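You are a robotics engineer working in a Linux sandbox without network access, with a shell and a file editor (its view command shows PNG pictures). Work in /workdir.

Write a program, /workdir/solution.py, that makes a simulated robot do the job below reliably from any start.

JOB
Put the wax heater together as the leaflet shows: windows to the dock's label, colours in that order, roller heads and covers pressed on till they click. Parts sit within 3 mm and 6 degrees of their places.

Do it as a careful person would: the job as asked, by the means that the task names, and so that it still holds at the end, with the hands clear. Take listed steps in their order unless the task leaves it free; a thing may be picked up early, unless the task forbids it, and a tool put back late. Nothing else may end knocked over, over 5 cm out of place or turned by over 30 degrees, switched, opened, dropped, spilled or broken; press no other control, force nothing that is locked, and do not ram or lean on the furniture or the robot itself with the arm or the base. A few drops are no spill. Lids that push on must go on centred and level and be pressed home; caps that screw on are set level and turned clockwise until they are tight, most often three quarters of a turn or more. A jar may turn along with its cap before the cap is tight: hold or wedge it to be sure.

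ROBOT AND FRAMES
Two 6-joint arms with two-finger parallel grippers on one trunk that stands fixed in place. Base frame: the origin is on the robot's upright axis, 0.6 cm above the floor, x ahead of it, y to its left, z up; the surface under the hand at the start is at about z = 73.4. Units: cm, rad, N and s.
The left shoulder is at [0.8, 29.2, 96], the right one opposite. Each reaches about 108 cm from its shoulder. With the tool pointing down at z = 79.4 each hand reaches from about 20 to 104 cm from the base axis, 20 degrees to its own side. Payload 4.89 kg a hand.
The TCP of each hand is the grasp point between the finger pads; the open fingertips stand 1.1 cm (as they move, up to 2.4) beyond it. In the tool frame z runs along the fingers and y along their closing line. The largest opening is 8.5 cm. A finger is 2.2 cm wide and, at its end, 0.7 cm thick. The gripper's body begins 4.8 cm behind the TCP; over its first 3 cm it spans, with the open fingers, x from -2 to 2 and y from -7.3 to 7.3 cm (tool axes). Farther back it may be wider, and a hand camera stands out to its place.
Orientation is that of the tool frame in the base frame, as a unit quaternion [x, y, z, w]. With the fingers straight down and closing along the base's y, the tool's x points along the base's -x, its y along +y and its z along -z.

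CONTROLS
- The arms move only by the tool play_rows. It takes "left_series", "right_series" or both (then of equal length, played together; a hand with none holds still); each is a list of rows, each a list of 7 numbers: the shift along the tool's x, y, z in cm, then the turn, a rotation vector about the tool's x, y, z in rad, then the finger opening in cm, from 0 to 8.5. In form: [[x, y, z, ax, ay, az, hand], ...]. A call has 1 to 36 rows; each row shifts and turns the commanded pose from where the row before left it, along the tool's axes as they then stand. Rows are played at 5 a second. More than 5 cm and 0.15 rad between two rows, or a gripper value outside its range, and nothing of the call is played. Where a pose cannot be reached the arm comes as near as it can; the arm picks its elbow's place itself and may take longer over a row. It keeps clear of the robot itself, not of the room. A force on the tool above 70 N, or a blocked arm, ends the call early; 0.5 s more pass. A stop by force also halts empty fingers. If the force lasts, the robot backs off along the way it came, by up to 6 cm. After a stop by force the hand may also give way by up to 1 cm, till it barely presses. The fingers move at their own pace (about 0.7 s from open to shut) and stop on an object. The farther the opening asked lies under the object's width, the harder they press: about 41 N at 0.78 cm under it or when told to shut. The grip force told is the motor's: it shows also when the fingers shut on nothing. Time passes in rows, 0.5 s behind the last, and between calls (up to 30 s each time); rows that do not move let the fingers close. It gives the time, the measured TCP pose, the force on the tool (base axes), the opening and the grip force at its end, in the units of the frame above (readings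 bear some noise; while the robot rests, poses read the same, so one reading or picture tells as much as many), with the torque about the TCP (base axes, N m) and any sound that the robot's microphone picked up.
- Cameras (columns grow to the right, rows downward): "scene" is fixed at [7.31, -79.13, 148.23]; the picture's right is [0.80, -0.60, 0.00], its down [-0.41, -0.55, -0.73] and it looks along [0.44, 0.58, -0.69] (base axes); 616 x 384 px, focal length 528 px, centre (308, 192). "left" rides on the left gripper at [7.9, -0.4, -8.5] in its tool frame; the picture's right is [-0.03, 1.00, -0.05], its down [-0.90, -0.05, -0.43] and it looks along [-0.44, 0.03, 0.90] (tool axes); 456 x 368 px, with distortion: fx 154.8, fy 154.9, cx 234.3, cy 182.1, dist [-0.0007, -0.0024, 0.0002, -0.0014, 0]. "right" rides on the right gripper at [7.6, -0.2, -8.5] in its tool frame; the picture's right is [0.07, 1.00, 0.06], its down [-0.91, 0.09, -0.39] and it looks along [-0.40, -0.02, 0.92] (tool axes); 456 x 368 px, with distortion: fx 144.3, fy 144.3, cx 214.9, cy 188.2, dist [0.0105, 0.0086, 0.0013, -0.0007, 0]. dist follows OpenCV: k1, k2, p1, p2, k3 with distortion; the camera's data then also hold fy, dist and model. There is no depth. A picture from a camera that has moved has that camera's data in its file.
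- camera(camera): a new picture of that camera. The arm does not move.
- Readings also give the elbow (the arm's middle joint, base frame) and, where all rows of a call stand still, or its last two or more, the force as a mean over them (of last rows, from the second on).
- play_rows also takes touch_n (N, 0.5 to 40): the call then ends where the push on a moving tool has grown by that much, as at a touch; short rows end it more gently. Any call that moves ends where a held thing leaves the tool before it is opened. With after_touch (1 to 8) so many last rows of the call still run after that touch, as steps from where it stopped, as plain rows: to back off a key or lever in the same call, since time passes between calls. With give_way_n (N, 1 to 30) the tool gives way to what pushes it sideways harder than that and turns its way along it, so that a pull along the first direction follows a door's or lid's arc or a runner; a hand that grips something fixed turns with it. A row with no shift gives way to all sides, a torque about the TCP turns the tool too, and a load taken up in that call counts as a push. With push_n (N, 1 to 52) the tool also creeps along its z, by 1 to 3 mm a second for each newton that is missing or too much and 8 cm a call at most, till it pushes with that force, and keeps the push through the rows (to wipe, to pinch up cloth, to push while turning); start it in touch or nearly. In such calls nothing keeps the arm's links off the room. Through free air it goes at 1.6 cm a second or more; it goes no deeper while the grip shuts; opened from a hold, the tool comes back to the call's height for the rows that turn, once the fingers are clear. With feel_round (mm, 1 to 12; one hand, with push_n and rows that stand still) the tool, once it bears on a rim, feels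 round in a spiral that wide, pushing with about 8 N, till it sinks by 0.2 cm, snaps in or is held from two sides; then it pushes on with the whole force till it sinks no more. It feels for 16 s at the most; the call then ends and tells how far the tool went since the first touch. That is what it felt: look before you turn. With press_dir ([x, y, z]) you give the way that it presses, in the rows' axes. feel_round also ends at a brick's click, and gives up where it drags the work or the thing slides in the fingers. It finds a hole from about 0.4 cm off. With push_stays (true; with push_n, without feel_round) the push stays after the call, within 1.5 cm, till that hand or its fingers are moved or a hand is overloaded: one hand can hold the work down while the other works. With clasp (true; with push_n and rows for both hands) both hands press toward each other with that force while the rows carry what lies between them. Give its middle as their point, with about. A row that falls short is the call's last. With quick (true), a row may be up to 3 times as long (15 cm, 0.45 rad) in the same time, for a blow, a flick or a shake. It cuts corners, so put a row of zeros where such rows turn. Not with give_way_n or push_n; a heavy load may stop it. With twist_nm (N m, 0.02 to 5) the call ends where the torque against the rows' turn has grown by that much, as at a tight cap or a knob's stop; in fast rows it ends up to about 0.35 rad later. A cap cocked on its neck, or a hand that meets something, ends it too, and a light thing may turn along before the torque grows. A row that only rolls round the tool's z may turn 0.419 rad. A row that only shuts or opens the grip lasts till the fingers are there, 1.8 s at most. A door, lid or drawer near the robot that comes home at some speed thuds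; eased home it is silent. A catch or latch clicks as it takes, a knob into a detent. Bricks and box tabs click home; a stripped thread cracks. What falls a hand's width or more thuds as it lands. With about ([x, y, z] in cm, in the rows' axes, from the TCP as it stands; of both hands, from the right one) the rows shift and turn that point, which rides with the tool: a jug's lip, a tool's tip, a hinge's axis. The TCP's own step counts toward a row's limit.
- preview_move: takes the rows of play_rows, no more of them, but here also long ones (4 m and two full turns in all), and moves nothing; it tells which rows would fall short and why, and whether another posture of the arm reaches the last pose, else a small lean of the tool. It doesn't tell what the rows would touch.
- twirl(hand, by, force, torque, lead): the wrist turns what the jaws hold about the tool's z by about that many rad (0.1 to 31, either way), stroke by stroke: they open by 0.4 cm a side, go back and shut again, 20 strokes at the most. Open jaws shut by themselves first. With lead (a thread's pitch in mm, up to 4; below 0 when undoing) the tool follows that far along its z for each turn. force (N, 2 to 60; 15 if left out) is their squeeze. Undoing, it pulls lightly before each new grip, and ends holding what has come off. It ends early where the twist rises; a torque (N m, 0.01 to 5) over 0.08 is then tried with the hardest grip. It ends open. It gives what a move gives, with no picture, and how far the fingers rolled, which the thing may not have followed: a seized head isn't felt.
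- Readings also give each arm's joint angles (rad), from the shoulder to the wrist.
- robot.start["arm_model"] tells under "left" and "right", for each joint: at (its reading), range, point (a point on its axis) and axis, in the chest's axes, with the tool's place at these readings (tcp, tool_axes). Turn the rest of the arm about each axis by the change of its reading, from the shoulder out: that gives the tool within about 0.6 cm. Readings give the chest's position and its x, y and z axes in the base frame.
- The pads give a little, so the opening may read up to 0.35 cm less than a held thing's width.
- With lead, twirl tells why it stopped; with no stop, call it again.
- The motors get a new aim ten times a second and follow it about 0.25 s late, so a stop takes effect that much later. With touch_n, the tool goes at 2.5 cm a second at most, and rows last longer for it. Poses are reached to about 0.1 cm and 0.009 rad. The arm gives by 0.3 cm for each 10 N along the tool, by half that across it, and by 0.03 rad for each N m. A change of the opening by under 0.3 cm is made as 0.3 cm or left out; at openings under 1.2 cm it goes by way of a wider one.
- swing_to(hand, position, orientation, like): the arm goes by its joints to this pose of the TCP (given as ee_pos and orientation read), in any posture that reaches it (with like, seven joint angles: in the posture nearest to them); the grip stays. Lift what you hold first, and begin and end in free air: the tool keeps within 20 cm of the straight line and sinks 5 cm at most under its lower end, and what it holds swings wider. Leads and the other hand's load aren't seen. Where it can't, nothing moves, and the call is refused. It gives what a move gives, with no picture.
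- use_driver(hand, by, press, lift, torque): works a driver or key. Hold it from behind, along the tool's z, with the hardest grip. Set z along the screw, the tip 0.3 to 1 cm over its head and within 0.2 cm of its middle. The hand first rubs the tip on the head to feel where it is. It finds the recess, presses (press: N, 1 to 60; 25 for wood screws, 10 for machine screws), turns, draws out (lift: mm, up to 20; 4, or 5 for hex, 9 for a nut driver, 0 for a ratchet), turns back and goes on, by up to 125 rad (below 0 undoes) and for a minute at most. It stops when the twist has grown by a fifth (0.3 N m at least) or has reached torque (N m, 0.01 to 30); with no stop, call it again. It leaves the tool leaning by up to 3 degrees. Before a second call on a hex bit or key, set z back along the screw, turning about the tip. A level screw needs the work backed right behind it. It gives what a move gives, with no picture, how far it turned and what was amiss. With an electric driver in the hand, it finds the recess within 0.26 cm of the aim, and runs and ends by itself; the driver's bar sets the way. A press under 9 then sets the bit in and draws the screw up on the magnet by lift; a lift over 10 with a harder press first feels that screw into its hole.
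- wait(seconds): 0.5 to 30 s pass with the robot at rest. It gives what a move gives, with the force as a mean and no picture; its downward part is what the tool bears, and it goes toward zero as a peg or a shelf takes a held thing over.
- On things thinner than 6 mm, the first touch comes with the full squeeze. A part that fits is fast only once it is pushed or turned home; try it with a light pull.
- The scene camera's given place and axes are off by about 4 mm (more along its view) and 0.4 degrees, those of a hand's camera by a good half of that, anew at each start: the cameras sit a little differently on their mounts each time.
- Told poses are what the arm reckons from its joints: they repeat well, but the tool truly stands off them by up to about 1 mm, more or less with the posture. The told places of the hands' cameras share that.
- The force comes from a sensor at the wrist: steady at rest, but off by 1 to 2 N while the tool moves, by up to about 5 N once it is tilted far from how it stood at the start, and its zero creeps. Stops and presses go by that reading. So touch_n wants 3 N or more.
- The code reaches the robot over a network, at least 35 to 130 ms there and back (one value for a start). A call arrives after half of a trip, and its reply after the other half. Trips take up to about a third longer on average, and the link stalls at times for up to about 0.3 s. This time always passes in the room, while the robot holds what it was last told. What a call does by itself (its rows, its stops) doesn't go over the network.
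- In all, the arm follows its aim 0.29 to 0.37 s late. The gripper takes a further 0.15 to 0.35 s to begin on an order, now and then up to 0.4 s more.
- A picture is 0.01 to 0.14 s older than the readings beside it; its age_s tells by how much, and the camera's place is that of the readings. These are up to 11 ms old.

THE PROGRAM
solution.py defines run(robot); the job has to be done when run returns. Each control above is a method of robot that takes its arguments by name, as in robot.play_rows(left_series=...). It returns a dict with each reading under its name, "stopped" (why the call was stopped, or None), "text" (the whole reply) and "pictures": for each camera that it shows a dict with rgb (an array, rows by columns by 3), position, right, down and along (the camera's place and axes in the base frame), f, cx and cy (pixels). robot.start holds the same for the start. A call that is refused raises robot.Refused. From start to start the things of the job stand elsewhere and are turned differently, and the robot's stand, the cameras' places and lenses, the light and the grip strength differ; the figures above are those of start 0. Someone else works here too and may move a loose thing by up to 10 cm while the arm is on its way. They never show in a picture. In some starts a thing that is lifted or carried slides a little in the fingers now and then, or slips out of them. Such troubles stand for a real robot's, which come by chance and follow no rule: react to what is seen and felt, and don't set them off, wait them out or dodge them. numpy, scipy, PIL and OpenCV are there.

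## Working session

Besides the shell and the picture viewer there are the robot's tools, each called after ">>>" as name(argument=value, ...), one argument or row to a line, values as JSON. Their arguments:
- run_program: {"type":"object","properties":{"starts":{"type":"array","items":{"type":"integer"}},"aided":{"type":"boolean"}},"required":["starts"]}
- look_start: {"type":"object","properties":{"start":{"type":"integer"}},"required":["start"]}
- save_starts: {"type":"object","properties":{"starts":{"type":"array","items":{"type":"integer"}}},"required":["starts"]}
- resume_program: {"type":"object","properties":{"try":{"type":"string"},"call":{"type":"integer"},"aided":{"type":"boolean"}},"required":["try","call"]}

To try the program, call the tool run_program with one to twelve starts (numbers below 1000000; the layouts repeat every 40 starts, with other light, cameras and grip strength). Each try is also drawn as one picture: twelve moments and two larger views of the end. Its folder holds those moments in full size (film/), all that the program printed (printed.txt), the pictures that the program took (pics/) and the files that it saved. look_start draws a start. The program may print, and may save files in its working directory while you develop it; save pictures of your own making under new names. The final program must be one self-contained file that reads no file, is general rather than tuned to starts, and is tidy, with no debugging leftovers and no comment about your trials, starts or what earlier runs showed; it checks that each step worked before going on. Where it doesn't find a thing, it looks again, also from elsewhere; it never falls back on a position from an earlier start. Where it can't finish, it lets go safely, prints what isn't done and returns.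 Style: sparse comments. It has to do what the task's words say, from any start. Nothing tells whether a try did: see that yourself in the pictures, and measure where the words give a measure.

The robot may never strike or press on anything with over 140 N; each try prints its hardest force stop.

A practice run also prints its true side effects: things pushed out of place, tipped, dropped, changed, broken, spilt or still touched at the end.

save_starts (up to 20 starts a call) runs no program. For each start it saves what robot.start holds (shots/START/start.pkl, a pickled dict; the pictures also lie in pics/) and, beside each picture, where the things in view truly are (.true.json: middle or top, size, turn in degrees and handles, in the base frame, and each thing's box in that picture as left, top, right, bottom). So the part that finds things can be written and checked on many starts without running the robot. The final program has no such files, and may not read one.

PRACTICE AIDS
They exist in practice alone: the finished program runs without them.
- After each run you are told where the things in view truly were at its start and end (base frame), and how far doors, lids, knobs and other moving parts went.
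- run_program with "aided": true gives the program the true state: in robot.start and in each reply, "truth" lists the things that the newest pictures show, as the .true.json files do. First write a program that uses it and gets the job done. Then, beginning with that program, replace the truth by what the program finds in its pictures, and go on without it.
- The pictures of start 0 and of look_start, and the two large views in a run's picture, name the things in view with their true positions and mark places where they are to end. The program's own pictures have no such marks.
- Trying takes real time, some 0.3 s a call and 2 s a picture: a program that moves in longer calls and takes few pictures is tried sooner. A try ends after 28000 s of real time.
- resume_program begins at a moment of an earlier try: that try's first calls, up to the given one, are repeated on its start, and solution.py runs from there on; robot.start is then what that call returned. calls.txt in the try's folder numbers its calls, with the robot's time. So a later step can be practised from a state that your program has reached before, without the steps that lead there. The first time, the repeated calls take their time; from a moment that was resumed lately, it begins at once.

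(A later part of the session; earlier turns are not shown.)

>>> resume_program(
  try="runs/036_start217",
  call=398,
  aided=true,
)

```text
start 217: the program ran to its end; ended at 1045 s after 4 calls; force stops 0; side effects: none; picture: runs/037_start217/film.png
truly, at the start (base frame, cm): cartridge heater middle [55.9, 34.5, 79.4], turned 98.0 degrees; yellow wax cartridge middle [37.6, -27.0, 80.9], turned 77.0 degrees; cartridge heater middle [43.5, 25.9, 80.6], turned 64.0 degrees; pink wax cartridge middle [58.5, -13.3, 80.9], turned 102.0 degrees; cartridge heater middle [51.6, 28.1, 80.6], turned 8.0 degrees; green wax cartridge middle [51.6, -24.1, 80.9], turned 86.0 degrees; roller head middle [60.2, 0.0, 76.4], turned -74.0 degrees; dust cover middle [33.2, 0.6, 77.0], turned 21.0 degrees; roller head middle [46.0, -16.6, 76.4], turned 97.0 degrees; dust cover middle [42.3, 17.3, 77.0], turned -89.0 degrees; roller head middle [61.5, 20.7, 76.4], turned -129.0 degrees; dust cover middle [34.5, 12.4, 77.0], turned -34.0 degrees; wax heater leaflet middle [77.7, -7.0, 87.3], turned -87.0 degrees; heater dock middle [51.7, 0.5, 77.1], turned -95.0 degrees; towel middle [80.7, 34.2, 76.5], its own corners [[91.0, 36.6, 76.3], [86.3, 27.0, 74.4], [86.7, 28.1, 74.9], [75.9, 47.1, 75.2]], 23% lying open; black job board middle [47.2, 0.9, 75.8], turned -95.0 degrees
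truly, at the end (base frame, cm): cartridge heater middle [51.8, 0.5, 81.8], turned -95.0 degrees; yellow wax cartridge middle [52.4, 8.0, 84.5], turned -95.0 degrees; cartridge heater middle [51.1, -7.1, 81.8], turned -95.0 degrees; pink wax cartridge middle [51.8, 0.5, 84.5], turned 85.0 degrees; cartridge heater middle [52.4, 8.0, 81.8], turned -95.0 degrees; green wax cartridge middle [51.1, -7.0, 84.5], turned 86.0 degrees; roller head middle [52.4, 8.0, 90.8], turned 85.0 degrees; dust cover middle [51.8, 0.5, 89.9], turned 85.0 degrees; roller head middle [51.1, -7.0, 90.7], turned 85.0 degrees; dust cover middle [51.1, -7.1, 89.9], turned -95.0 degrees; roller head middle [51.8, 0.5, 90.7], turned -95.0 degrees; dust cover middle [52.4, 8.0, 89.9], turned -95.0 degrees
, 'size': [4.7, 2.3, 11.2], 'yaw': 86.0, 'tilt': 0, 'foot_top_z': [78.9, 90.1]}, {'name': 'roller head', 'centre': [52.4, 8.0, 90.8], 'size': [4.7, 2.3, 2.9], 'yaw': 85.0, 'tilt': 1, 'foot_top_z': [89.3, 92.2]}, {'name': 'dust cover', 'centre': [51.8, 0.5, 89.9], 'size': [5.6, 3.4, 5.6], 'yaw': 85.0, 'tilt': 0, 'foot_top_z': [87.1, 92.7]}, {'name': 'roller head', 'centre': [51.1, -7.0, 90.7], 'size': [4.7, 2.3, 2.9], 'yaw': 85.0, 'tilt': 0, 'foot_top_z': [89.3, 92.2]}, {'name': 'dust cover', 'centre': [51.1, -7.1, 89.9], 'size': [5.6, 3.4, 5.6], 'yaw': -95.0, 'tilt': 0, 'foot_top_z': [87.1, 92.7]}, {'name': 'roller head', 'centre': [51.8, 0.5, 90.7], 'size': [4.7, 2.3, 2.9], 'yaw': -95.0, 'tilt': 0, 'foot_top_z': [89.3, 92.2]}, {'name': 'dust cover', 'centre': [52.4, 8.0, 89.9], 'size': [5.6, 3.4, 5.6], 'yaw': -95.0, 'tilt': 0, 'foot_top_z': [87.1, 92.7]}]
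----
[{'name': 'cartridge heater', 'centre': [51.8, 0.5, 81.8], 'size': [5.6, 3.4, 10.6], 'yaw': -95.0, 'tilt': 0, 'foot_top_z': [76.5, 87.1]}, {'name': 'yellow wax cartridge', 'centre': [52.4, 8.0, 84.5], 'size': [4.7, 2.3, 11.2], 'yaw': -95.0, 'tilt': 0, 'foot_top_z': [78.9, 90.1]}, {'name': 'cartridge heater', 'centre': [51.1, -7.1, 81.8], 'size': [5.6, 3.4, 10.6], 'yaw': -95.0, 'tilt': 0, 'foot_top_z': [76.5, 87.1]}, {'name': 'pink wax cartridge', 'centre': [51.8, 0.5, 84.5], 'size': [4.7, 2.3, 11.2], 'yaw': 85.0, 'tilt': 0, 'foot_top_z': [78.9, 90.1]}, {'name': 'cartridge heater', 'centre': [52.4, 8.0, 81.8], 'size': [5.6, 3.4, 10.6], 'yaw': -95.0, 'tilt': 0, 'foot_top_z': [76.5, 87.1]}, {'name': 'green wax cartridge', 'centre': [51.1, -7.0, 84.5], 'size': [4.7, 2.3, 11.2], 'yaw': 86.0, 'tilt': 0, 'foot_top_z': [78.9, 90.1]}, {'name': 'roller head', 'centre': [52.4, 8.0, 90.8], 'size': [4.7, 2.3, 2.9], 'yaw': 85.0, 'tilt': 1, 'foot_top_z': [89.3, 92.2]}, {'name': 'dust cover', 'centre': [51.8, 0.5, 89.9], 'size': [5.6, 3.4, 5.6], 'yaw': 85.0, 'tilt': 0, 'foot_top_z': [87.1, 92.7]}, {'name': 'roller head', 'centre': [51.1, -7.0, 90.7], 'size': [4.7, 2.3, 2.9], 'yaw': 85.0, 'tilt': 0, 'foot_top_z': [89.3, 92.2]}, {'name': 'dust cover', 'centre': [51.1, -7.1, 89.9], 'size': [5.6, 3.4, 5.6], 'yaw': -95.0, 'tilt': 0, 'foot_top_z': [87.1, 92.7]}, {'name': 'roller head', 'centre': [51.8, 0.5, 90.7], 'size': [4.7, 2.3, 2.9], 'yaw': -95.0, 'tilt': 0, 'foot_top_z': [89.3, 92.2]}, {'name': 'dust cover', 'centre': [52.4, 8.0, 89.9], 'size': [5.6, 3.4, 5.6], 'yaw': -95.0, 'tilt': 0, 'foot_top_z': [87.1, 92.7]}]
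```

>>> resume_program(
  try="runs/036_start220",
  call=609,
  aided=true,
)

```text
start 220: the program ran to its end; ended at 1670 s after 4 calls; force stops 0; side effects: none; picture: runs/038_start220/film.png
truly, at the start (base frame, cm): cartridge heater middle [26.1, 35.8, 77.4], turned -86.0 degrees; yellow wax cartridge middle [40.2, -35.8, 80.2], turned -159.0 degrees; cartridge heater middle [50.6, 22.6, 81.1], turned 4.0 degrees; pink wax cartridge middle [52.7, -39.3, 76.9], turned -171.0 degrees; cartridge heater middle [46.2, 32.5, 79.9], turned -165.0 degrees; green wax cartridge middle [39.4, -11.1, 81.4], turned -150.0 degrees; roller head middle [35.4, 18.5, 76.9], turned 4.0 degrees; dust cover middle [28.8, -20.8, 77.5], turned 50.0 degrees; roller head middle [32.2, 2.5, 76.9], turned -162.0 degrees; dust cover middle [43.7, 18.0, 77.5], turned 116.0 degrees; roller head middle [57.1, 7.3, 76.9], turned -36.0 degrees; dust cover middle [58.1, -10.2, 77.5], turned -123.0 degrees; wax heater leaflet middle [73.5, -1.0, 87.8], turned -87.0 degrees; towel middle [70.0, 37.6, 77.0], its own corners [[79.7, 41.8, 76.8], [76.7, 31.6, 74.8], [77.0, 32.7, 75.4], [63.0, 49.5, 75.7]], 23% lying open; heater dock middle [47.4, -0.7, 77.6], turned -85.0 degrees; black job board middle [43.0, -1.1, 76.3], turned -85.0 degrees
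truly, at the end (base frame, cm): cartridge heater middle [48.2, -8.3, 82.3], turned -85.0 degrees; yellow wax cartridge middle [46.9, 6.8, 85.0], turned 95.0 degrees; cartridge heater middle [47.5, -0.7, 82.3], turned -85.0 degrees; pink wax cartridge middle [47.5, -0.7, 85.0], turned 95.0 degrees; cartridge heater middle [46.8, 6.8, 82.3], turned -85.0 degrees; green wax cartridge middle [48.3, -8.3, 85.0], turned -85.0 degrees; roller head middle [47.5, -0.7, 91.2], turned -85.0 degrees; dust cover middle [48.2, -8.3, 90.4], turned 95.0 degrees; roller head middle [46.9, 6.8, 91.2], turned -85.0 degrees; dust cover middle [47.5, -0.7, 90.4], turned 95.0 degrees; roller head middle [48.3, -8.3, 91.2], turned 95.0 degrees; dust cover middle [46.8, 6.8, 90.4], turned -85.0 degrees
e': [4.7, 2.3, 2.9], 'yaw': -85.0, 'tilt': 0, 'foot_top_z': [89.8, 92.7]}, {'name': 'dust cover', 'centre': [48.2, -8.3, 90.4], 'size': [5.6, 3.4, 5.6], 'yaw': 95.0, 'tilt': 0, 'foot_top_z': [87.6, 93.2]}, {'name': 'roller head', 'centre': [46.9, 6.8, 91.2], 'size': [4.7, 2.3, 2.9], 'yaw': -85.0, 'tilt': 0, 'foot_top_z': [89.8, 92.7]}, {'name': 'dust cover', 'centre': [47.5, -0.7, 90.4], 'size': [5.6, 3.4, 5.6], 'yaw': 95.0, 'tilt': 0, 'foot_top_z': [87.6, 93.2]}, {'name': 'roller head', 'centre': [48.3, -8.3, 91.2], 'size': [4.7, 2.3, 2.9], 'yaw': 95.0, 'tilt': 1, 'foot_top_z': [89.8, 92.7]}, {'name': 'dust cover', 'centre': [46.8, 6.8, 90.4], 'size': [5.6, 3.4, 5.6], 'yaw': -85.0, 'tilt': 0, 'foot_top_z': [87.6, 93.2]}, {'name': 'pump head', 'centre': [65.5, -77.2, 81.4], 'size': [10.6, 5.2, 2.4], 'yaw': -85.0, 'tilt': 0, 'foot_top_z': [80.2, 82.6]}]
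----
[{'name': 'cartridge heater', 'centre': [48.2, -8.3, 82.3], 'size': [5.6, 3.4, 10.6], 'yaw': -85.0, 'tilt': 0, 'foot_top_z': [77.0, 87.6]}, {'name': 'yellow wax cartridge', 'centre': [46.9, 6.8, 85.0], 'size': [4.7, 2.3, 11.2], 'yaw': 95.0, 'tilt': 0, 'foot_top_z': [79.4, 90.6]}, {'name': 'cartridge heater', 'centre': [47.5, -0.7, 82.3], 'size': [5.6, 3.4, 10.6], 'yaw': -85.0, 'tilt': 0, 'foot_top_z': [77.0, 87.6]}, {'name': 'pink wax cartridge', 'centre': [47.5, -0.7, 85.0], 'size': [4.7, 2.3, 11.2], 'yaw': 95.0, 'tilt': 0, 'foot_top_z': [79.4, 90.6]}, {'name': 'cartridge heater', 'centre': [46.8, 6.8, 82.3], 'size': [5.6, 3.4, 10.6], 'yaw': -85.0, 'tilt': 0, 'foot_top_z': [77.0, 87.6]}, {'name': 'green wax cartridge', 'centre': [48.3, -8.3, 85.0], 'size': [4.7, 2.3, 11.2], 'yaw': -85.0, 'tilt': 0, 'foot_top_z': [79.4, 90.6]}, {'name': 'roller head', 'centre': [47.5, -0.7, 91.2], 'size': [4.7, 2.3, 2.9], 'yaw': -85.0, 'tilt': 0, 'foot_top_z': [89.8, 92.7]}, {'name': 'dust cover', 'centre': [48.2, -8.3, 90.4], 'size': [5.6, 3.4, 5.6], 'yaw': 95.0, 'tilt': 0, 'foot_top_z': [87.6, 93.2]}, {'name': 'roller head', 'centre': [46.9, 6.8, 91.2], 'size': [4.7, 2.3, 2.9], 'yaw': -85.0, 'tilt': 0, 'foot_top_z': [89.8, 92.7]}, {'name': 'dust cover', 'centre': [47.5, -0.7, 90.4], 'size': [5.6, 3.4, 5.6], 'yaw': 95.0, 'tilt': 0, 'foot_top_z': [87.6, 93.2]}, {'name': 'roller head', 'centre': [48.3, -8.3, 91.2], 'size': [4.7, 2.3, 2.9], 'yaw': 95.0, 'tilt': 1, 'foot_top_z': [89.8, 92.7]}, {'name': 'dust cover', 'centre': [46.8, 6.8, 90.4], 'size': [5.6, 3.4, 5.6], 'yaw': -85.0, 'tilt': 0, 'foot_top_z': [87.6, 93.2]}]
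```

```bash
cd /workdir && cp dev/solution_final_v7.py solution.py && md5sum solution.py
```

```text
3c1f8131edbc9ba2f934e6c835f4d5c6  solution.py
```

>>> run_program(
  starts=[224,225,226,227,228,229,230,231,232,233],
)

```text
start 224: the program ran to its end; ended at 1116 s after 441 calls; force stops 0; side effects: none; picture: runs/039_start224/film.png
truly, at the start (base frame, cm): cartridge heater middle [25.2, 24.4, 79.7], turned -74.0 degrees; yellow wax cartridge middle [34.7, -26.4, 78.8], turned 131.0 degrees; cartridge heater middle [30.4, 47.0, 76.0], turned 92.0 degrees; pink wax cartridge middle [43.2, -31.5, 74.4], turned -6.0 degrees; cartridge heater middle [46.2, 39.7, 78.5], turned 86.0 degrees; green wax cartridge middle [51.4, -16.9, 80.0], turned -64.0 degrees; roller head middle [54.5, 34.4, 75.6], turned -31.0 degrees; dust cover middle [24.8, -26.1, 74.9], turned 170.0 degrees; roller head middle [32.6, 31.4, 75.6], turned -106.0 degrees; dust cover middle [53.5, -4.0, 76.1], turned 100.0 degrees; roller head middle [55.9, 23.3, 75.6], turned 53.0 degrees; dust cover middle [53.8, 9.1, 76.1], turned -174.0 degrees; wax heater leaflet middle [73.4, -0.4, 86.5], turned -93.0 degrees; heater dock middle [45.5, 6.6, 76.2], turned -92.0 degrees; towel middle [72.6, 41.9, 75.7], its own corners [[82.8, 44.9, 75.4], [78.5, 35.1, 73.5], [78.9, 36.2, 74.1], [67.1, 54.6, 74.3]], 23% lying open; black job board middle [41.0, 6.8, 74.9], turned -92.0 degrees
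truly, at the end (base frame, cm): cartridge heater middle [45.6, 6.7, 80.9], turned -91.0 degrees; yellow wax cartridge middle [45.8, 14.3, 83.6], turned 88.0 degrees; cartridge heater middle [45.3, -1.0, 80.9], turned -92.0 degrees; pink wax cartridge middle [45.5, 6.7, 83.6], turned -92.0 degrees; cartridge heater middle [45.8, 14.3, 80.9], turned -92.0 degrees; green wax cartridge middle [45.4, -1.1, 83.6], turned -92.0 degrees; roller head middle [45.5, 6.7, 89.9], turned 88.0 degrees; dust cover middle [45.3, -1.0, 89.0], turned -92.0 degrees; roller head middle [45.3, -1.0, 89.9], turned 89.0 degrees; dust cover middle [45.6, 6.7, 89.0], turned 88.0 degrees; roller head middle [45.8, 14.3, 89.9], turned 88.0 degrees; dust cover middle [45.8, 14.3, 89.0], turned 88.0 degrees; pump head middle [54.0, -71.5, 80.0], turned -92.0 degrees; torn diaphragm middle [65.3, -62.0, 74.2], turned -92.0 degrees

start 225: the program ran to its end; ended at 1110 s after 438 calls; force stops 0; side effects: none; picture: runs/039_start225/film.png
truly, at the start (base frame, cm): cartridge heater middle [73.3, 18.5, 80.6], turned 83.0 degrees; yellow wax cartridge middle [85.7, -36.4, 75.2], turned -130.0 degrees; cartridge heater middle [47.8, 24.4, 79.4], turned 20.0 degrees; pink wax cartridge middle [80.6, -14.9, 80.9], turned -138.0 degrees; cartridge heater middle [58.3, 25.4, 80.6], turned -99.0 degrees; green wax cartridge middle [85.5, -19.4, 80.9], turned 122.0 degrees; roller head middle [66.8, -15.7, 76.4], turned 125.0 degrees; dust cover middle [53.0, -8.4, 77.0], turned -118.0 degrees; roller head middle [40.2, 18.8, 75.2], turned -149.0 degrees; dust cover middle [45.2, 10.8, 77.0], turned 16.0 degrees; roller head middle [74.7, 11.4, 76.4], turned -1.0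 degrees; dust cover middle [81.5, 0.4, 77.0], turned -43.0 degrees; towel middle [74.4, 44.8, 76.5], its own corners [[81.3, 52.9, 76.3], [83.1, 42.3, 74.4], [82.8, 43.5, 74.9], [62.8, 52.4, 75.2]], 23% lying open; black job board middle [67.2, -1.9, 75.8], turned -59.0 degrees; heater dock middle [71.0, 0.5, 77.1], turned -59.0 degrees; wax heater leaflet middle [95.7, 16.7, 87.3], turned -62.0 degrees
truly, at the end (base frame, cm): cartridge heater middle [75.1, -6.0, 81.8], turned -59.0 degrees; yellow wax cartridge middle [67.1, 7.0, 84.5], turned 121.0 degrees; cartridge heater middle [71.0, 0.5, 81.8], turned -59.0 degrees; pink wax cartridge middle [71.0, 0.5, 84.5], turned -59.0 degrees; cartridge heater middle [67.1, 7.0, 81.8], turned -59.0 degrees; green wax cartridge middle [75.1, -6.1, 84.5], turned 121.0 degrees; roller head middle [71.0, 0.5, 90.8], turned 121.0 degrees; dust cover middle [71.0, 0.5, 89.9], turned 122.0 degrees; roller head middle [67.1, 7.0, 90.7], turned -59.0 degrees; dust cover middle [67.1, 7.0, 89.9], turned 121.0 degrees; roller head middle [75.1, -6.1, 90.8], turned 121.0 degrees; dust cover middle [75.1, -6.0, 89.9], turned 122.0 degrees

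start 226: the program ran to its end; ended at 1126 s after 449 calls; force stops 0; side effects: none; picture: runs/039_start226/film.png
truly, at the start (base frame, cm): cartridge heater middle [58.9, 37.7, 75.7], turned 151.0 degrees; yellow wax cartridge middle [52.3, -24.8, 80.8], turned 81.0 degrees; cartridge heater middle [73.3, 23.3, 80.5], turned 104.0 degrees; pink wax cartridge middle [56.9, -23.8, 80.8], turned 73.0 degrees; cartridge heater middle [61.9, 32.2, 79.3], turned 75.0 degrees; green wax cartridge middle [68.8, -32.8, 80.8], turned 18.0 degrees; roller head middle [56.4, 14.0, 76.4], turned 146.0 degrees; dust cover middle [38.2, -27.6, 76.9], turned 46.0 degrees; roller head middle [47.8, 4.6, 76.4], turned -169.0 degrees; dust cover middle [61.3, -34.3, 76.5], turned -124.0 degrees; roller head middle [58.1, 20.2, 76.4], turned -33.0 degrees; dust cover middle [46.1, -3.0, 76.9], turned -123.0 degrees; towel middle [94.5, 29.7, 76.5], its own corners [[105.0, 31.4, 76.3], [99.5, 22.2, 74.3], [100.0, 23.3, 74.9], [90.6, 43.0, 75.1]], 23% lying open; heater dock middle [63.1, -1.8, 77.0], turned -99.0 degrees; wax heater leaflet middle [88.1, -10.6, 87.3], turned -98.0 degrees; black job board middle [58.7, -1.1, 75.7], turned -99.0 degrees
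truly, at the end (base frame, cm): cartridge heater middle [62.0, -9.3, 81.7], turned -99.0 degrees; yellow wax cartridge middle [64.5, 5.8, 84.4], turned 81.0 degrees; cartridge heater middle [63.2, -1.8, 81.7], turned -99.0 degrees; pink wax cartridge middle [63.2, -1.8, 84.4], turned -99.0 degrees; cartridge heater middle [64.4, 5.7, 81.7], turned -99.0 degrees; green wax cartridge middle [62.0, -9.3, 84.4], turned 80.0 degrees; roller head middle [61.9, -9.3, 90.8], turned 81.0 degrees; dust cover middle [64.4, 5.7, 89.8], turned 81.0 degrees; roller head middle [63.2, -1.8, 90.7], turned 81.0 degrees; dust cover middle [62.0, -9.3, 89.8], turned -99.0 degrees; roller head middle [64.4, 5.8, 90.7], turned 81.0 degrees; dust cover middle [63.2, -1.8, 89.8], turned 81.0 degrees; pump head middle [61.6, -80.3, 80.8], turned -99.0 degrees

start 227: the program ran to its end; ended at 1008 s after 378 calls; force stops 0; side effects: none; picture: runs/039_start227/film.png
truly, at the start (base frame, cm): cartridge heater middle [70.1, 16.6, 81.0], turned 123.0 degrees; yellow wax cartridge middle [51.8, -35.1, 75.7], turned -175.0 degrees; cartridge heater middle [62.9, 40.3, 77.3], turned -141.0 degrees; pink wax cartridge middle [63.2, -23.6, 81.4], turned -66.0 degrees; cartridge heater middle [67.1, 26.9, 81.0], turned -173.0 degrees; green wax cartridge middle [57.1, -21.9, 81.4], turned 80.0 degrees; roller head middle [57.6, 20.8, 76.9], turned -173.0 degrees; dust cover middle [36.3, -28.1, 76.2], turned 171.0 degrees; roller head middle [66.1, -11.1, 76.9], turned -10.0 degrees; dust cover middle [46.2, 7.1, 77.4], turned -85.0 degrees; roller head middle [46.2, 15.7, 76.9], turned -10.0 degrees; dust cover middle [48.6, 22.3, 77.4], turned -73.0 degrees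; heater dock middle [59.6, 2.6, 77.5], turned -101.0 degrees; black job board middle [55.2, 3.4, 76.2], turned -101.0 degrees; wax heater leaflet middle [87.0, -9.4, 87.8], turned -116.0 degrees
truly, at the end (base frame, cm): cartridge heater middle [61.0, 10.1, 82.2], turned -100.0 degrees; yellow wax cartridge middle [61.0, 10.2, 85.0], turned -100.0 degrees; cartridge heater middle [58.3, -4.9, 82.2], turned -100.0 degrees; pink wax cartridge middle [59.8, 2.6, 85.0], turned -100.0 degrees; cartridge heater middle [59.7, 2.6, 82.2], turned -100.0 degrees; green wax cartridge middle [58.3, -5.0, 85.0], turned 80.0 degrees; roller head middle [58.3, -5.0, 91.2], turned 80.0 degrees; dust cover middle [59.7, 2.6, 90.4], turned 79.0 degrees; roller head middle [61.0, 10.2, 91.2], turned 79.0 degrees; dust cover middle [58.3, -4.9, 90.4], turned -101.0 degrees; roller head middle [59.8, 2.6, 91.2], turned 80.0 degrees; dust cover middle [61.0, 10.1, 90.4], turned 79.0 degrees; pump head middle [56.2, -75.9, 81.3], turned -101.0 degrees

start 228: the program ran to its end; ended at 1528 s after 653 calls; force stops 0; side effects: none; picture: runs/039_start228/film.png
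truly, at the start (base frame, cm): cartridge heater middle [46.4, 20.7, 80.1], turned 64.0 degrees; yellow wax cartridge middle [60.7, -36.6, 79.2], turned -38.0 degrees; cartridge heater middle [53.8, 13.1, 80.1], turned -67.0 degrees; pink wax cartridge middle [51.6, -16.9, 80.4], turned 112.0 degrees; cartridge heater middle [53.8, 20.8, 80.1], turned 107.0 degrees; green wax cartridge middle [61.9, -27.9, 80.4], turned -87.0 degrees; roller head middle [41.7, -22.0, 75.9], turned -62.0 degrees; dust cover middle [69.6, -27.5, 76.5], turned 77.0 degrees; roller head middle [65.1, 12.4, 75.9], turned 19.0 degrees; dust cover middle [40.2, -2.2, 76.5], turned 41.0 degrees; roller head middle [65.1, 23.9, 75.9], turned -154.0 degrees; dust cover middle [70.1, -16.7, 76.5], turned 67.0 degrees; heater dock middle [58.2, -3.6, 76.6], turned -86.0 degrees; black job board middle [53.7, -4.0, 75.3], turned -86.0 degrees; towel middle [81.5, 34.2, 76.0], its own corners [[91.3, 38.2, 75.8], [88.1, 28.0, 73.9], [88.4, 29.2, 74.4], [74.7, 46.2, 74.7]], 23% lying open; wax heater leaflet middle [87.9, -10.7, 86.8], turned -89.0 degrees
truly, at the end (base frame, cm): cartridge heater middle [58.7, -11.2, 81.3], turned -86.0 degrees; cartridge heater middle [58.2, -3.6, 81.3], turned -86.0 degrees; pink wax cartridge middle [58.3, -3.6, 84.0], turned 94.0 degrees; green wax cartridge middle [58.7, -11.2, 84.0], turned 94.0 degrees; roller head middle [58.7, -11.2, 90.2], turned 94.0 degrees; dust cover middle [58.7, -11.2, 89.4], turned 94.0 degrees; roller head middle [58.3, -3.6, 90.2], turned 94.0 degrees; dust cover middle [58.2, -3.6, 89.4], turned 94.0 degrees

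start 229: the program ran to its end; ended at 1082 s after 447 calls; force stops 0; side effects: none; picture: runs/039_start229/film.png
truly, at the start (base frame, cm): cartridge heater middle [71.6, 21.1, 79.8], turned 147.0 degrees; yellow wax cartridge middle [53.0, -31.4, 78.9], turned 16.0 degrees; cartridge heater middle [72.1, 2.0, 79.8], turned 80.0 degrees; pink wax cartridge middle [53.5, -23.3, 80.1], turned 57.0 degrees; cartridge heater middle [63.4, 26.7, 79.8], turned 91.0 degrees; green wax cartridge middle [63.0, -26.5, 80.1], turned -135.0 degrees; roller head middle [44.8, 21.0, 75.6], turned -24.0 degrees; dust cover middle [45.0, -0.3, 76.2], turned 79.0 degrees; roller head middle [48.8, 9.6, 75.6], turned 85.0 degrees; dust cover middle [57.7, -15.6, 76.2], turned 137.0 degrees; roller head middle [73.7, 14.3, 75.6], turned -110.0 degrees; dust cover middle [45.1, -11.0, 76.2], turned -109.0 degrees; heater dock middle [61.4, 0.9, 76.3], turned -103.0 degrees; black job board middle [57.0, 1.9, 75.0], turned -103.0 degrees; wax heater leaflet middle [89.1, -8.9, 86.6], turned -107.0 degrees; towel middle [94.9, 30.1, 75.8], its own corners [[105.5, 31.0, 75.5], [99.4, 22.2, 73.6], [100.0, 23.2, 74.2], [92.0, 43.6, 74.4]], 23% lying open
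truly, at the end (base frame, cm): cartridge heater middle [63.2, 8.3, 81.0], turned -103.0 degrees; yellow wax cartridge middle [63.2, 8.3, 83.7], turned 77.0 degrees; cartridge heater middle [61.5, 0.9, 81.0], turned -103.0 degrees; pink wax cartridge middle [61.5, 1.0, 83.7], turned 77.0 degrees; cartridge heater middle [59.8, -6.5, 81.0], turned -103.0 degrees; green wax cartridge middle [59.8, -6.4, 83.7], turned -103.0 degrees; roller head middle [63.2, 8.3, 90.0], turned 77.0 degrees; dust cover middle [61.5, 0.9, 89.1], turned 77.0 degrees; roller head middle [61.5, 1.0, 90.0], turned 77.0 degrees; dust cover middle [59.8, -6.5, 89.1], turned 77.0 degrees; roller head middle [59.8, -6.4, 90.0], turned 77.0 degrees; dust cover middle [63.2, 8.3, 89.1], turned 77.0 degrees; pump head middle [54.3, -77.4, 80.1], turned -103.0 degrees

start 230: the program ran to its end; ended at 1108 s after 440 calls; force stops 0; side effects: none; picture: runs/039_start230/film.png
truly, at the start (base frame, cm): cartridge heater middle [66.6, 13.0, 81.2], turned -78.0 degrees; yellow wax cartridge middle [61.8, -34.2, 80.3], turned 146.0 degrees; cartridge heater middle [35.4, 13.6, 81.2], turned -74.0 degrees; pink wax cartridge middle [76.2, -35.8, 75.9], turned -141.0 degrees; cartridge heater middle [42.7, 35.4, 76.4], turned -142.0 degrees; green wax cartridge middle [42.5, -11.1, 81.5], turned 109.0 degrees; roller head middle [62.7, 28.0, 77.1], turned 132.0 degrees; dust cover middle [73.2, -10.1, 77.6], turned -102.0 degrees; roller head middle [56.1, -13.0, 77.1], turned 99.0 degrees; dust cover middle [45.0, -0.3, 77.6], turned -59.0 degrees; roller head middle [61.8, 21.0, 77.1], turned 36.0 degrees; dust cover middle [62.6, -15.7, 77.6], turned 1.0 degrees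; towel middle [75.6, 42.1, 77.2], its own corners [[84.5, 47.9, 76.9], [83.2, 37.2, 75.0], [83.3, 38.4, 75.6], [66.7, 52.6, 75.8]], 23% lying open; wax heater leaflet middle [86.3, 4.4, 88.0], turned -72.0 degrees; heater dock middle [59.7, 0.6, 77.7], turned -75.0 degrees; black job board middle [55.4, -0.6, 76.4], turned -75.0 degrees
truly, at the end (base frame, cm): cartridge heater middle [59.8, 0.6, 82.4], turned -75.0 degrees; yellow wax cartridge middle [57.9, 8.0, 85.1], turned 105.0 degrees; cartridge heater middle [57.8, 8.0, 82.4], turned -75.0 degrees; pink wax cartridge middle [59.8, 0.5, 85.1], turned 105.0 degrees; cartridge heater middle [61.7, -6.8, 82.4], turned -75.0 degrees; green wax cartridge middle [61.8, -6.8, 85.1], turned 105.0 degrees; roller head middle [59.9, 0.5, 91.5], turned -75.0 degrees; dust cover middle [61.7, -6.8, 90.5], turned 105.0 degrees; roller head middle [61.8, -6.8, 91.4], turned 105.0 degrees; dust cover middle [59.8, 0.6, 90.5], turned 105.0 degrees; roller head middle [57.8, 8.0, 91.4], turned 105.0 degrees; dust cover middle [57.8, 8.0, 90.5], turned 105.0 degrees

start 231: the program ran to its end; ended at 1278 s after 529 calls; force stops 0; side effects: none; picture: runs/039_start231/film.png
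truly, at the start (base frame, cm): cartridge heater middle [37.4, 31.9, 79.7], turned -56.0 degrees; yellow wax cartridge middle [54.8, -30.1, 78.8], turned -32.0 degrees; cartridge heater middle [41.1, 25.5, 79.7], turned -66.0 degrees; pink wax cartridge middle [58.4, -20.0, 80.0], turned 96.0 degrees; cartridge heater middle [52.1, 32.5, 79.7], turned 160.0 degrees; green wax cartridge middle [36.2, -29.6, 78.8], turned -35.0 degrees; roller head middle [60.5, 9.2, 75.5], turned -53.0 degrees; dust cover middle [44.1, -29.2, 75.6], turned 179.0 degrees; roller head middle [35.9, 1.5, 75.5], turned 179.0 degrees; dust cover middle [64.4, -20.2, 76.1], turned -105.0 degrees; roller head middle [60.3, 16.4, 75.5], turned -179.0 degrees; dust cover middle [37.4, -13.0, 76.1], turned 48.0 degrees; towel middle [75.7, 42.8, 75.7], its own corners [[85.3, 47.2, 75.4], [82.5, 36.9, 73.5], [82.7, 38.1, 74.1], [68.4, 54.6, 74.3]], 23% lying open; wax heater leaflet middle [83.3, -3.9, 86.5], turned -86.0 degrees; heater dock middle [53.8, 4.2, 76.2], turned -84.0 degrees; black job board middle [49.3, 3.7, 74.9], turned -84.0 degrees
truly, at the end (base frame, cm): cartridge heater middle [53.0, 11.8, 80.9], turned -84.0 degrees; yellow wax cartridge middle [53.0, 11.8, 83.6], turned -84.0 degrees; cartridge heater middle [54.7, -3.3, 80.9], turned -84.0 degrees; pink wax cartridge middle [53.9, 4.1, 83.6], turned 96.0 degrees; cartridge heater middle [53.8, 4.1, 80.9], turned -84.0 degrees; green wax cartridge middle [54.7, -3.3, 83.6], turned -83.0 degrees; roller head middle [53.0, 11.8, 89.8], turned 97.0 degrees; dust cover middle [53.0, 11.8, 89.0], turned 96.0 degrees; roller head middle [53.9, 4.1, 89.9], turned 96.0 degrees; dust cover middle [54.7, -3.3, 89.0],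 turned -84.0 degrees; roller head middle [54.7, -3.3, 89.9], turned 97.0 degrees; dust cover middle [53.8, 4.1, 89.0], turned 96.0 degrees

start 232: the program ran to its end; ended at 1203 s after 473 calls; force stops 0; side effects: none; picture: runs/039_start232/film.png
truly, at the start (base frame, cm): cartridge heater middle [57.9, 25.3, 80.0], turned -8.0 degrees; yellow wax cartridge middle [87.2, -20.2, 80.3], turned 99.0 degrees; cartridge heater middle [87.8, 23.9, 80.0], turned 33.0 degrees; pink wax cartridge middle [73.9, -26.6, 80.3], turned 155.0 degrees; cartridge heater middle [83.0, 30.8, 80.0], turned -143.0 degrees; green wax cartridge middle [74.6, -35.9, 74.6], turned 24.0 degrees; roller head middle [74.2, -6.9, 75.8], turned -164.0 degrees; dust cover middle [93.2, -3.7, 76.4], turned -40.0 degrees; roller head middle [66.1, 3.4, 75.8], turned 140.0 degrees; dust cover middle [73.0, -15.5, 76.4], turned -153.0 degrees; roller head middle [75.2, 20.0, 75.8], turned -2.0 degrees; dust cover middle [85.9, -12.3, 76.4], turned -172.0 degrees; heater dock middle [81.6, 3.7, 76.5], turned -81.0 degrees; black job board middle [77.1, 3.1, 75.2], turned -81.0 degrees
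truly, at the end (base frame, cm): cartridge heater middle [81.6, 3.8, 81.2], turned -81.0 degrees; yellow wax cartridge middle [80.5, 11.3, 83.9], turned 98.0 degrees; cartridge heater middle [82.7, -3.7, 81.2], turned -82.0 degrees; pink wax cartridge middle [81.7, 3.7, 83.9], turned 99.0 degrees; cartridge heater middle [80.5, 11.3, 81.2], turned -82.0 degrees; green wax cartridge middle [82.8, -3.7, 83.9], turned 99.0 degrees; roller head middle [80.5, 11.3, 90.2], turned 99.0 degrees; dust cover middle [82.7, -3.7, 89.3], turned 99.0 degrees; roller head middle [81.7, 3.7, 90.2], turned 99.0 degrees; dust cover middle [81.6, 3.8, 89.3], turned 98.0 degrees; roller head middle [82.8, -3.7, 90.2], turned 98.0 degrees; dust cover middle [80.5, 11.3, 89.3], turned 98.0 degrees

start 233: the program ran to its end; ended at 1082 s after 444 calls; force stops 0; side effects: none; picture: runs/039_start233/film.png
truly, at the start (base frame, cm): cartridge heater middle [44.1, 18.7, 80.2], turned -118.0 degrees; yellow wax cartridge middle [83.7, -34.9, 80.5], turned -25.0 degrees; cartridge heater middle [50.8, -14.3, 81.4], turned 140.0 degrees; pink wax cartridge middle [82.8, -25.2, 81.7], turned 121.0 degrees; cartridge heater middle [58.5, 18.8, 81.4], turned -27.0 degrees; green wax cartridge middle [76.6, -43.6, 76.1], turned 54.0 degrees; roller head middle [61.5, 25.5, 77.3], turned -69.0 degrees; dust cover middle [51.6, -4.8, 77.8], turned -124.0 degrees; roller head middle [38.9, 9.4, 77.3], turned -84.0 degrees; dust cover middle [79.3, -19.1, 77.8], turned -153.0 degrees; roller head middle [83.2, -8.8, 77.3], turned 123.0 degrees; dust cover middle [75.3, 1.2, 77.8], turned -53.0 degrees; towel middle [72.4, 39.1, 77.4], its own corners [[79.4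, 47.2, 77.1], [81.1, 36.6, 75.2], [80.8, 37.8, 75.8], [60.9, 46.8, 76.0]], 23% lying open; black job board middle [64.7, -7.4, 76.6], turned -59.0 degrees; heater dock middle [68.6, -5.1, 77.9], turned -59.0 degrees
truly, at the end (base frame, cm): cartridge heater middle [64.8, 1.4, 82.6], turned -59.0 degrees; yellow wax cartridge middle [64.8, 1.5, 85.3], turned -59.0 degrees; cartridge heater middle [72.5, -11.6, 82.6], turned -59.0 degrees; pink wax cartridge middle [68.7, -5.1, 85.3], turned 121.0 degrees; cartridge heater middle [68.7, -5.0, 82.6], turned -59.0 degrees; green wax cartridge middle [72.5, -11.6, 85.3], turned 122.0 degrees; roller head middle [64.8, 1.5, 91.6], turned -59.0 degrees; dust cover middle [64.8, 1.4, 90.7], turned 121.0 degrees; roller head middle [68.7, -5.1, 91.6], turned 121.0 degrees; dust cover middle [72.5, -11.6, 90.7], turned 121.0 degrees; roller head middle [72.4, -11.6, 91.6], turned 122.0 degrees; dust cover middle [68.7, -5.0, 90.7], turned 121.0 degrees
```

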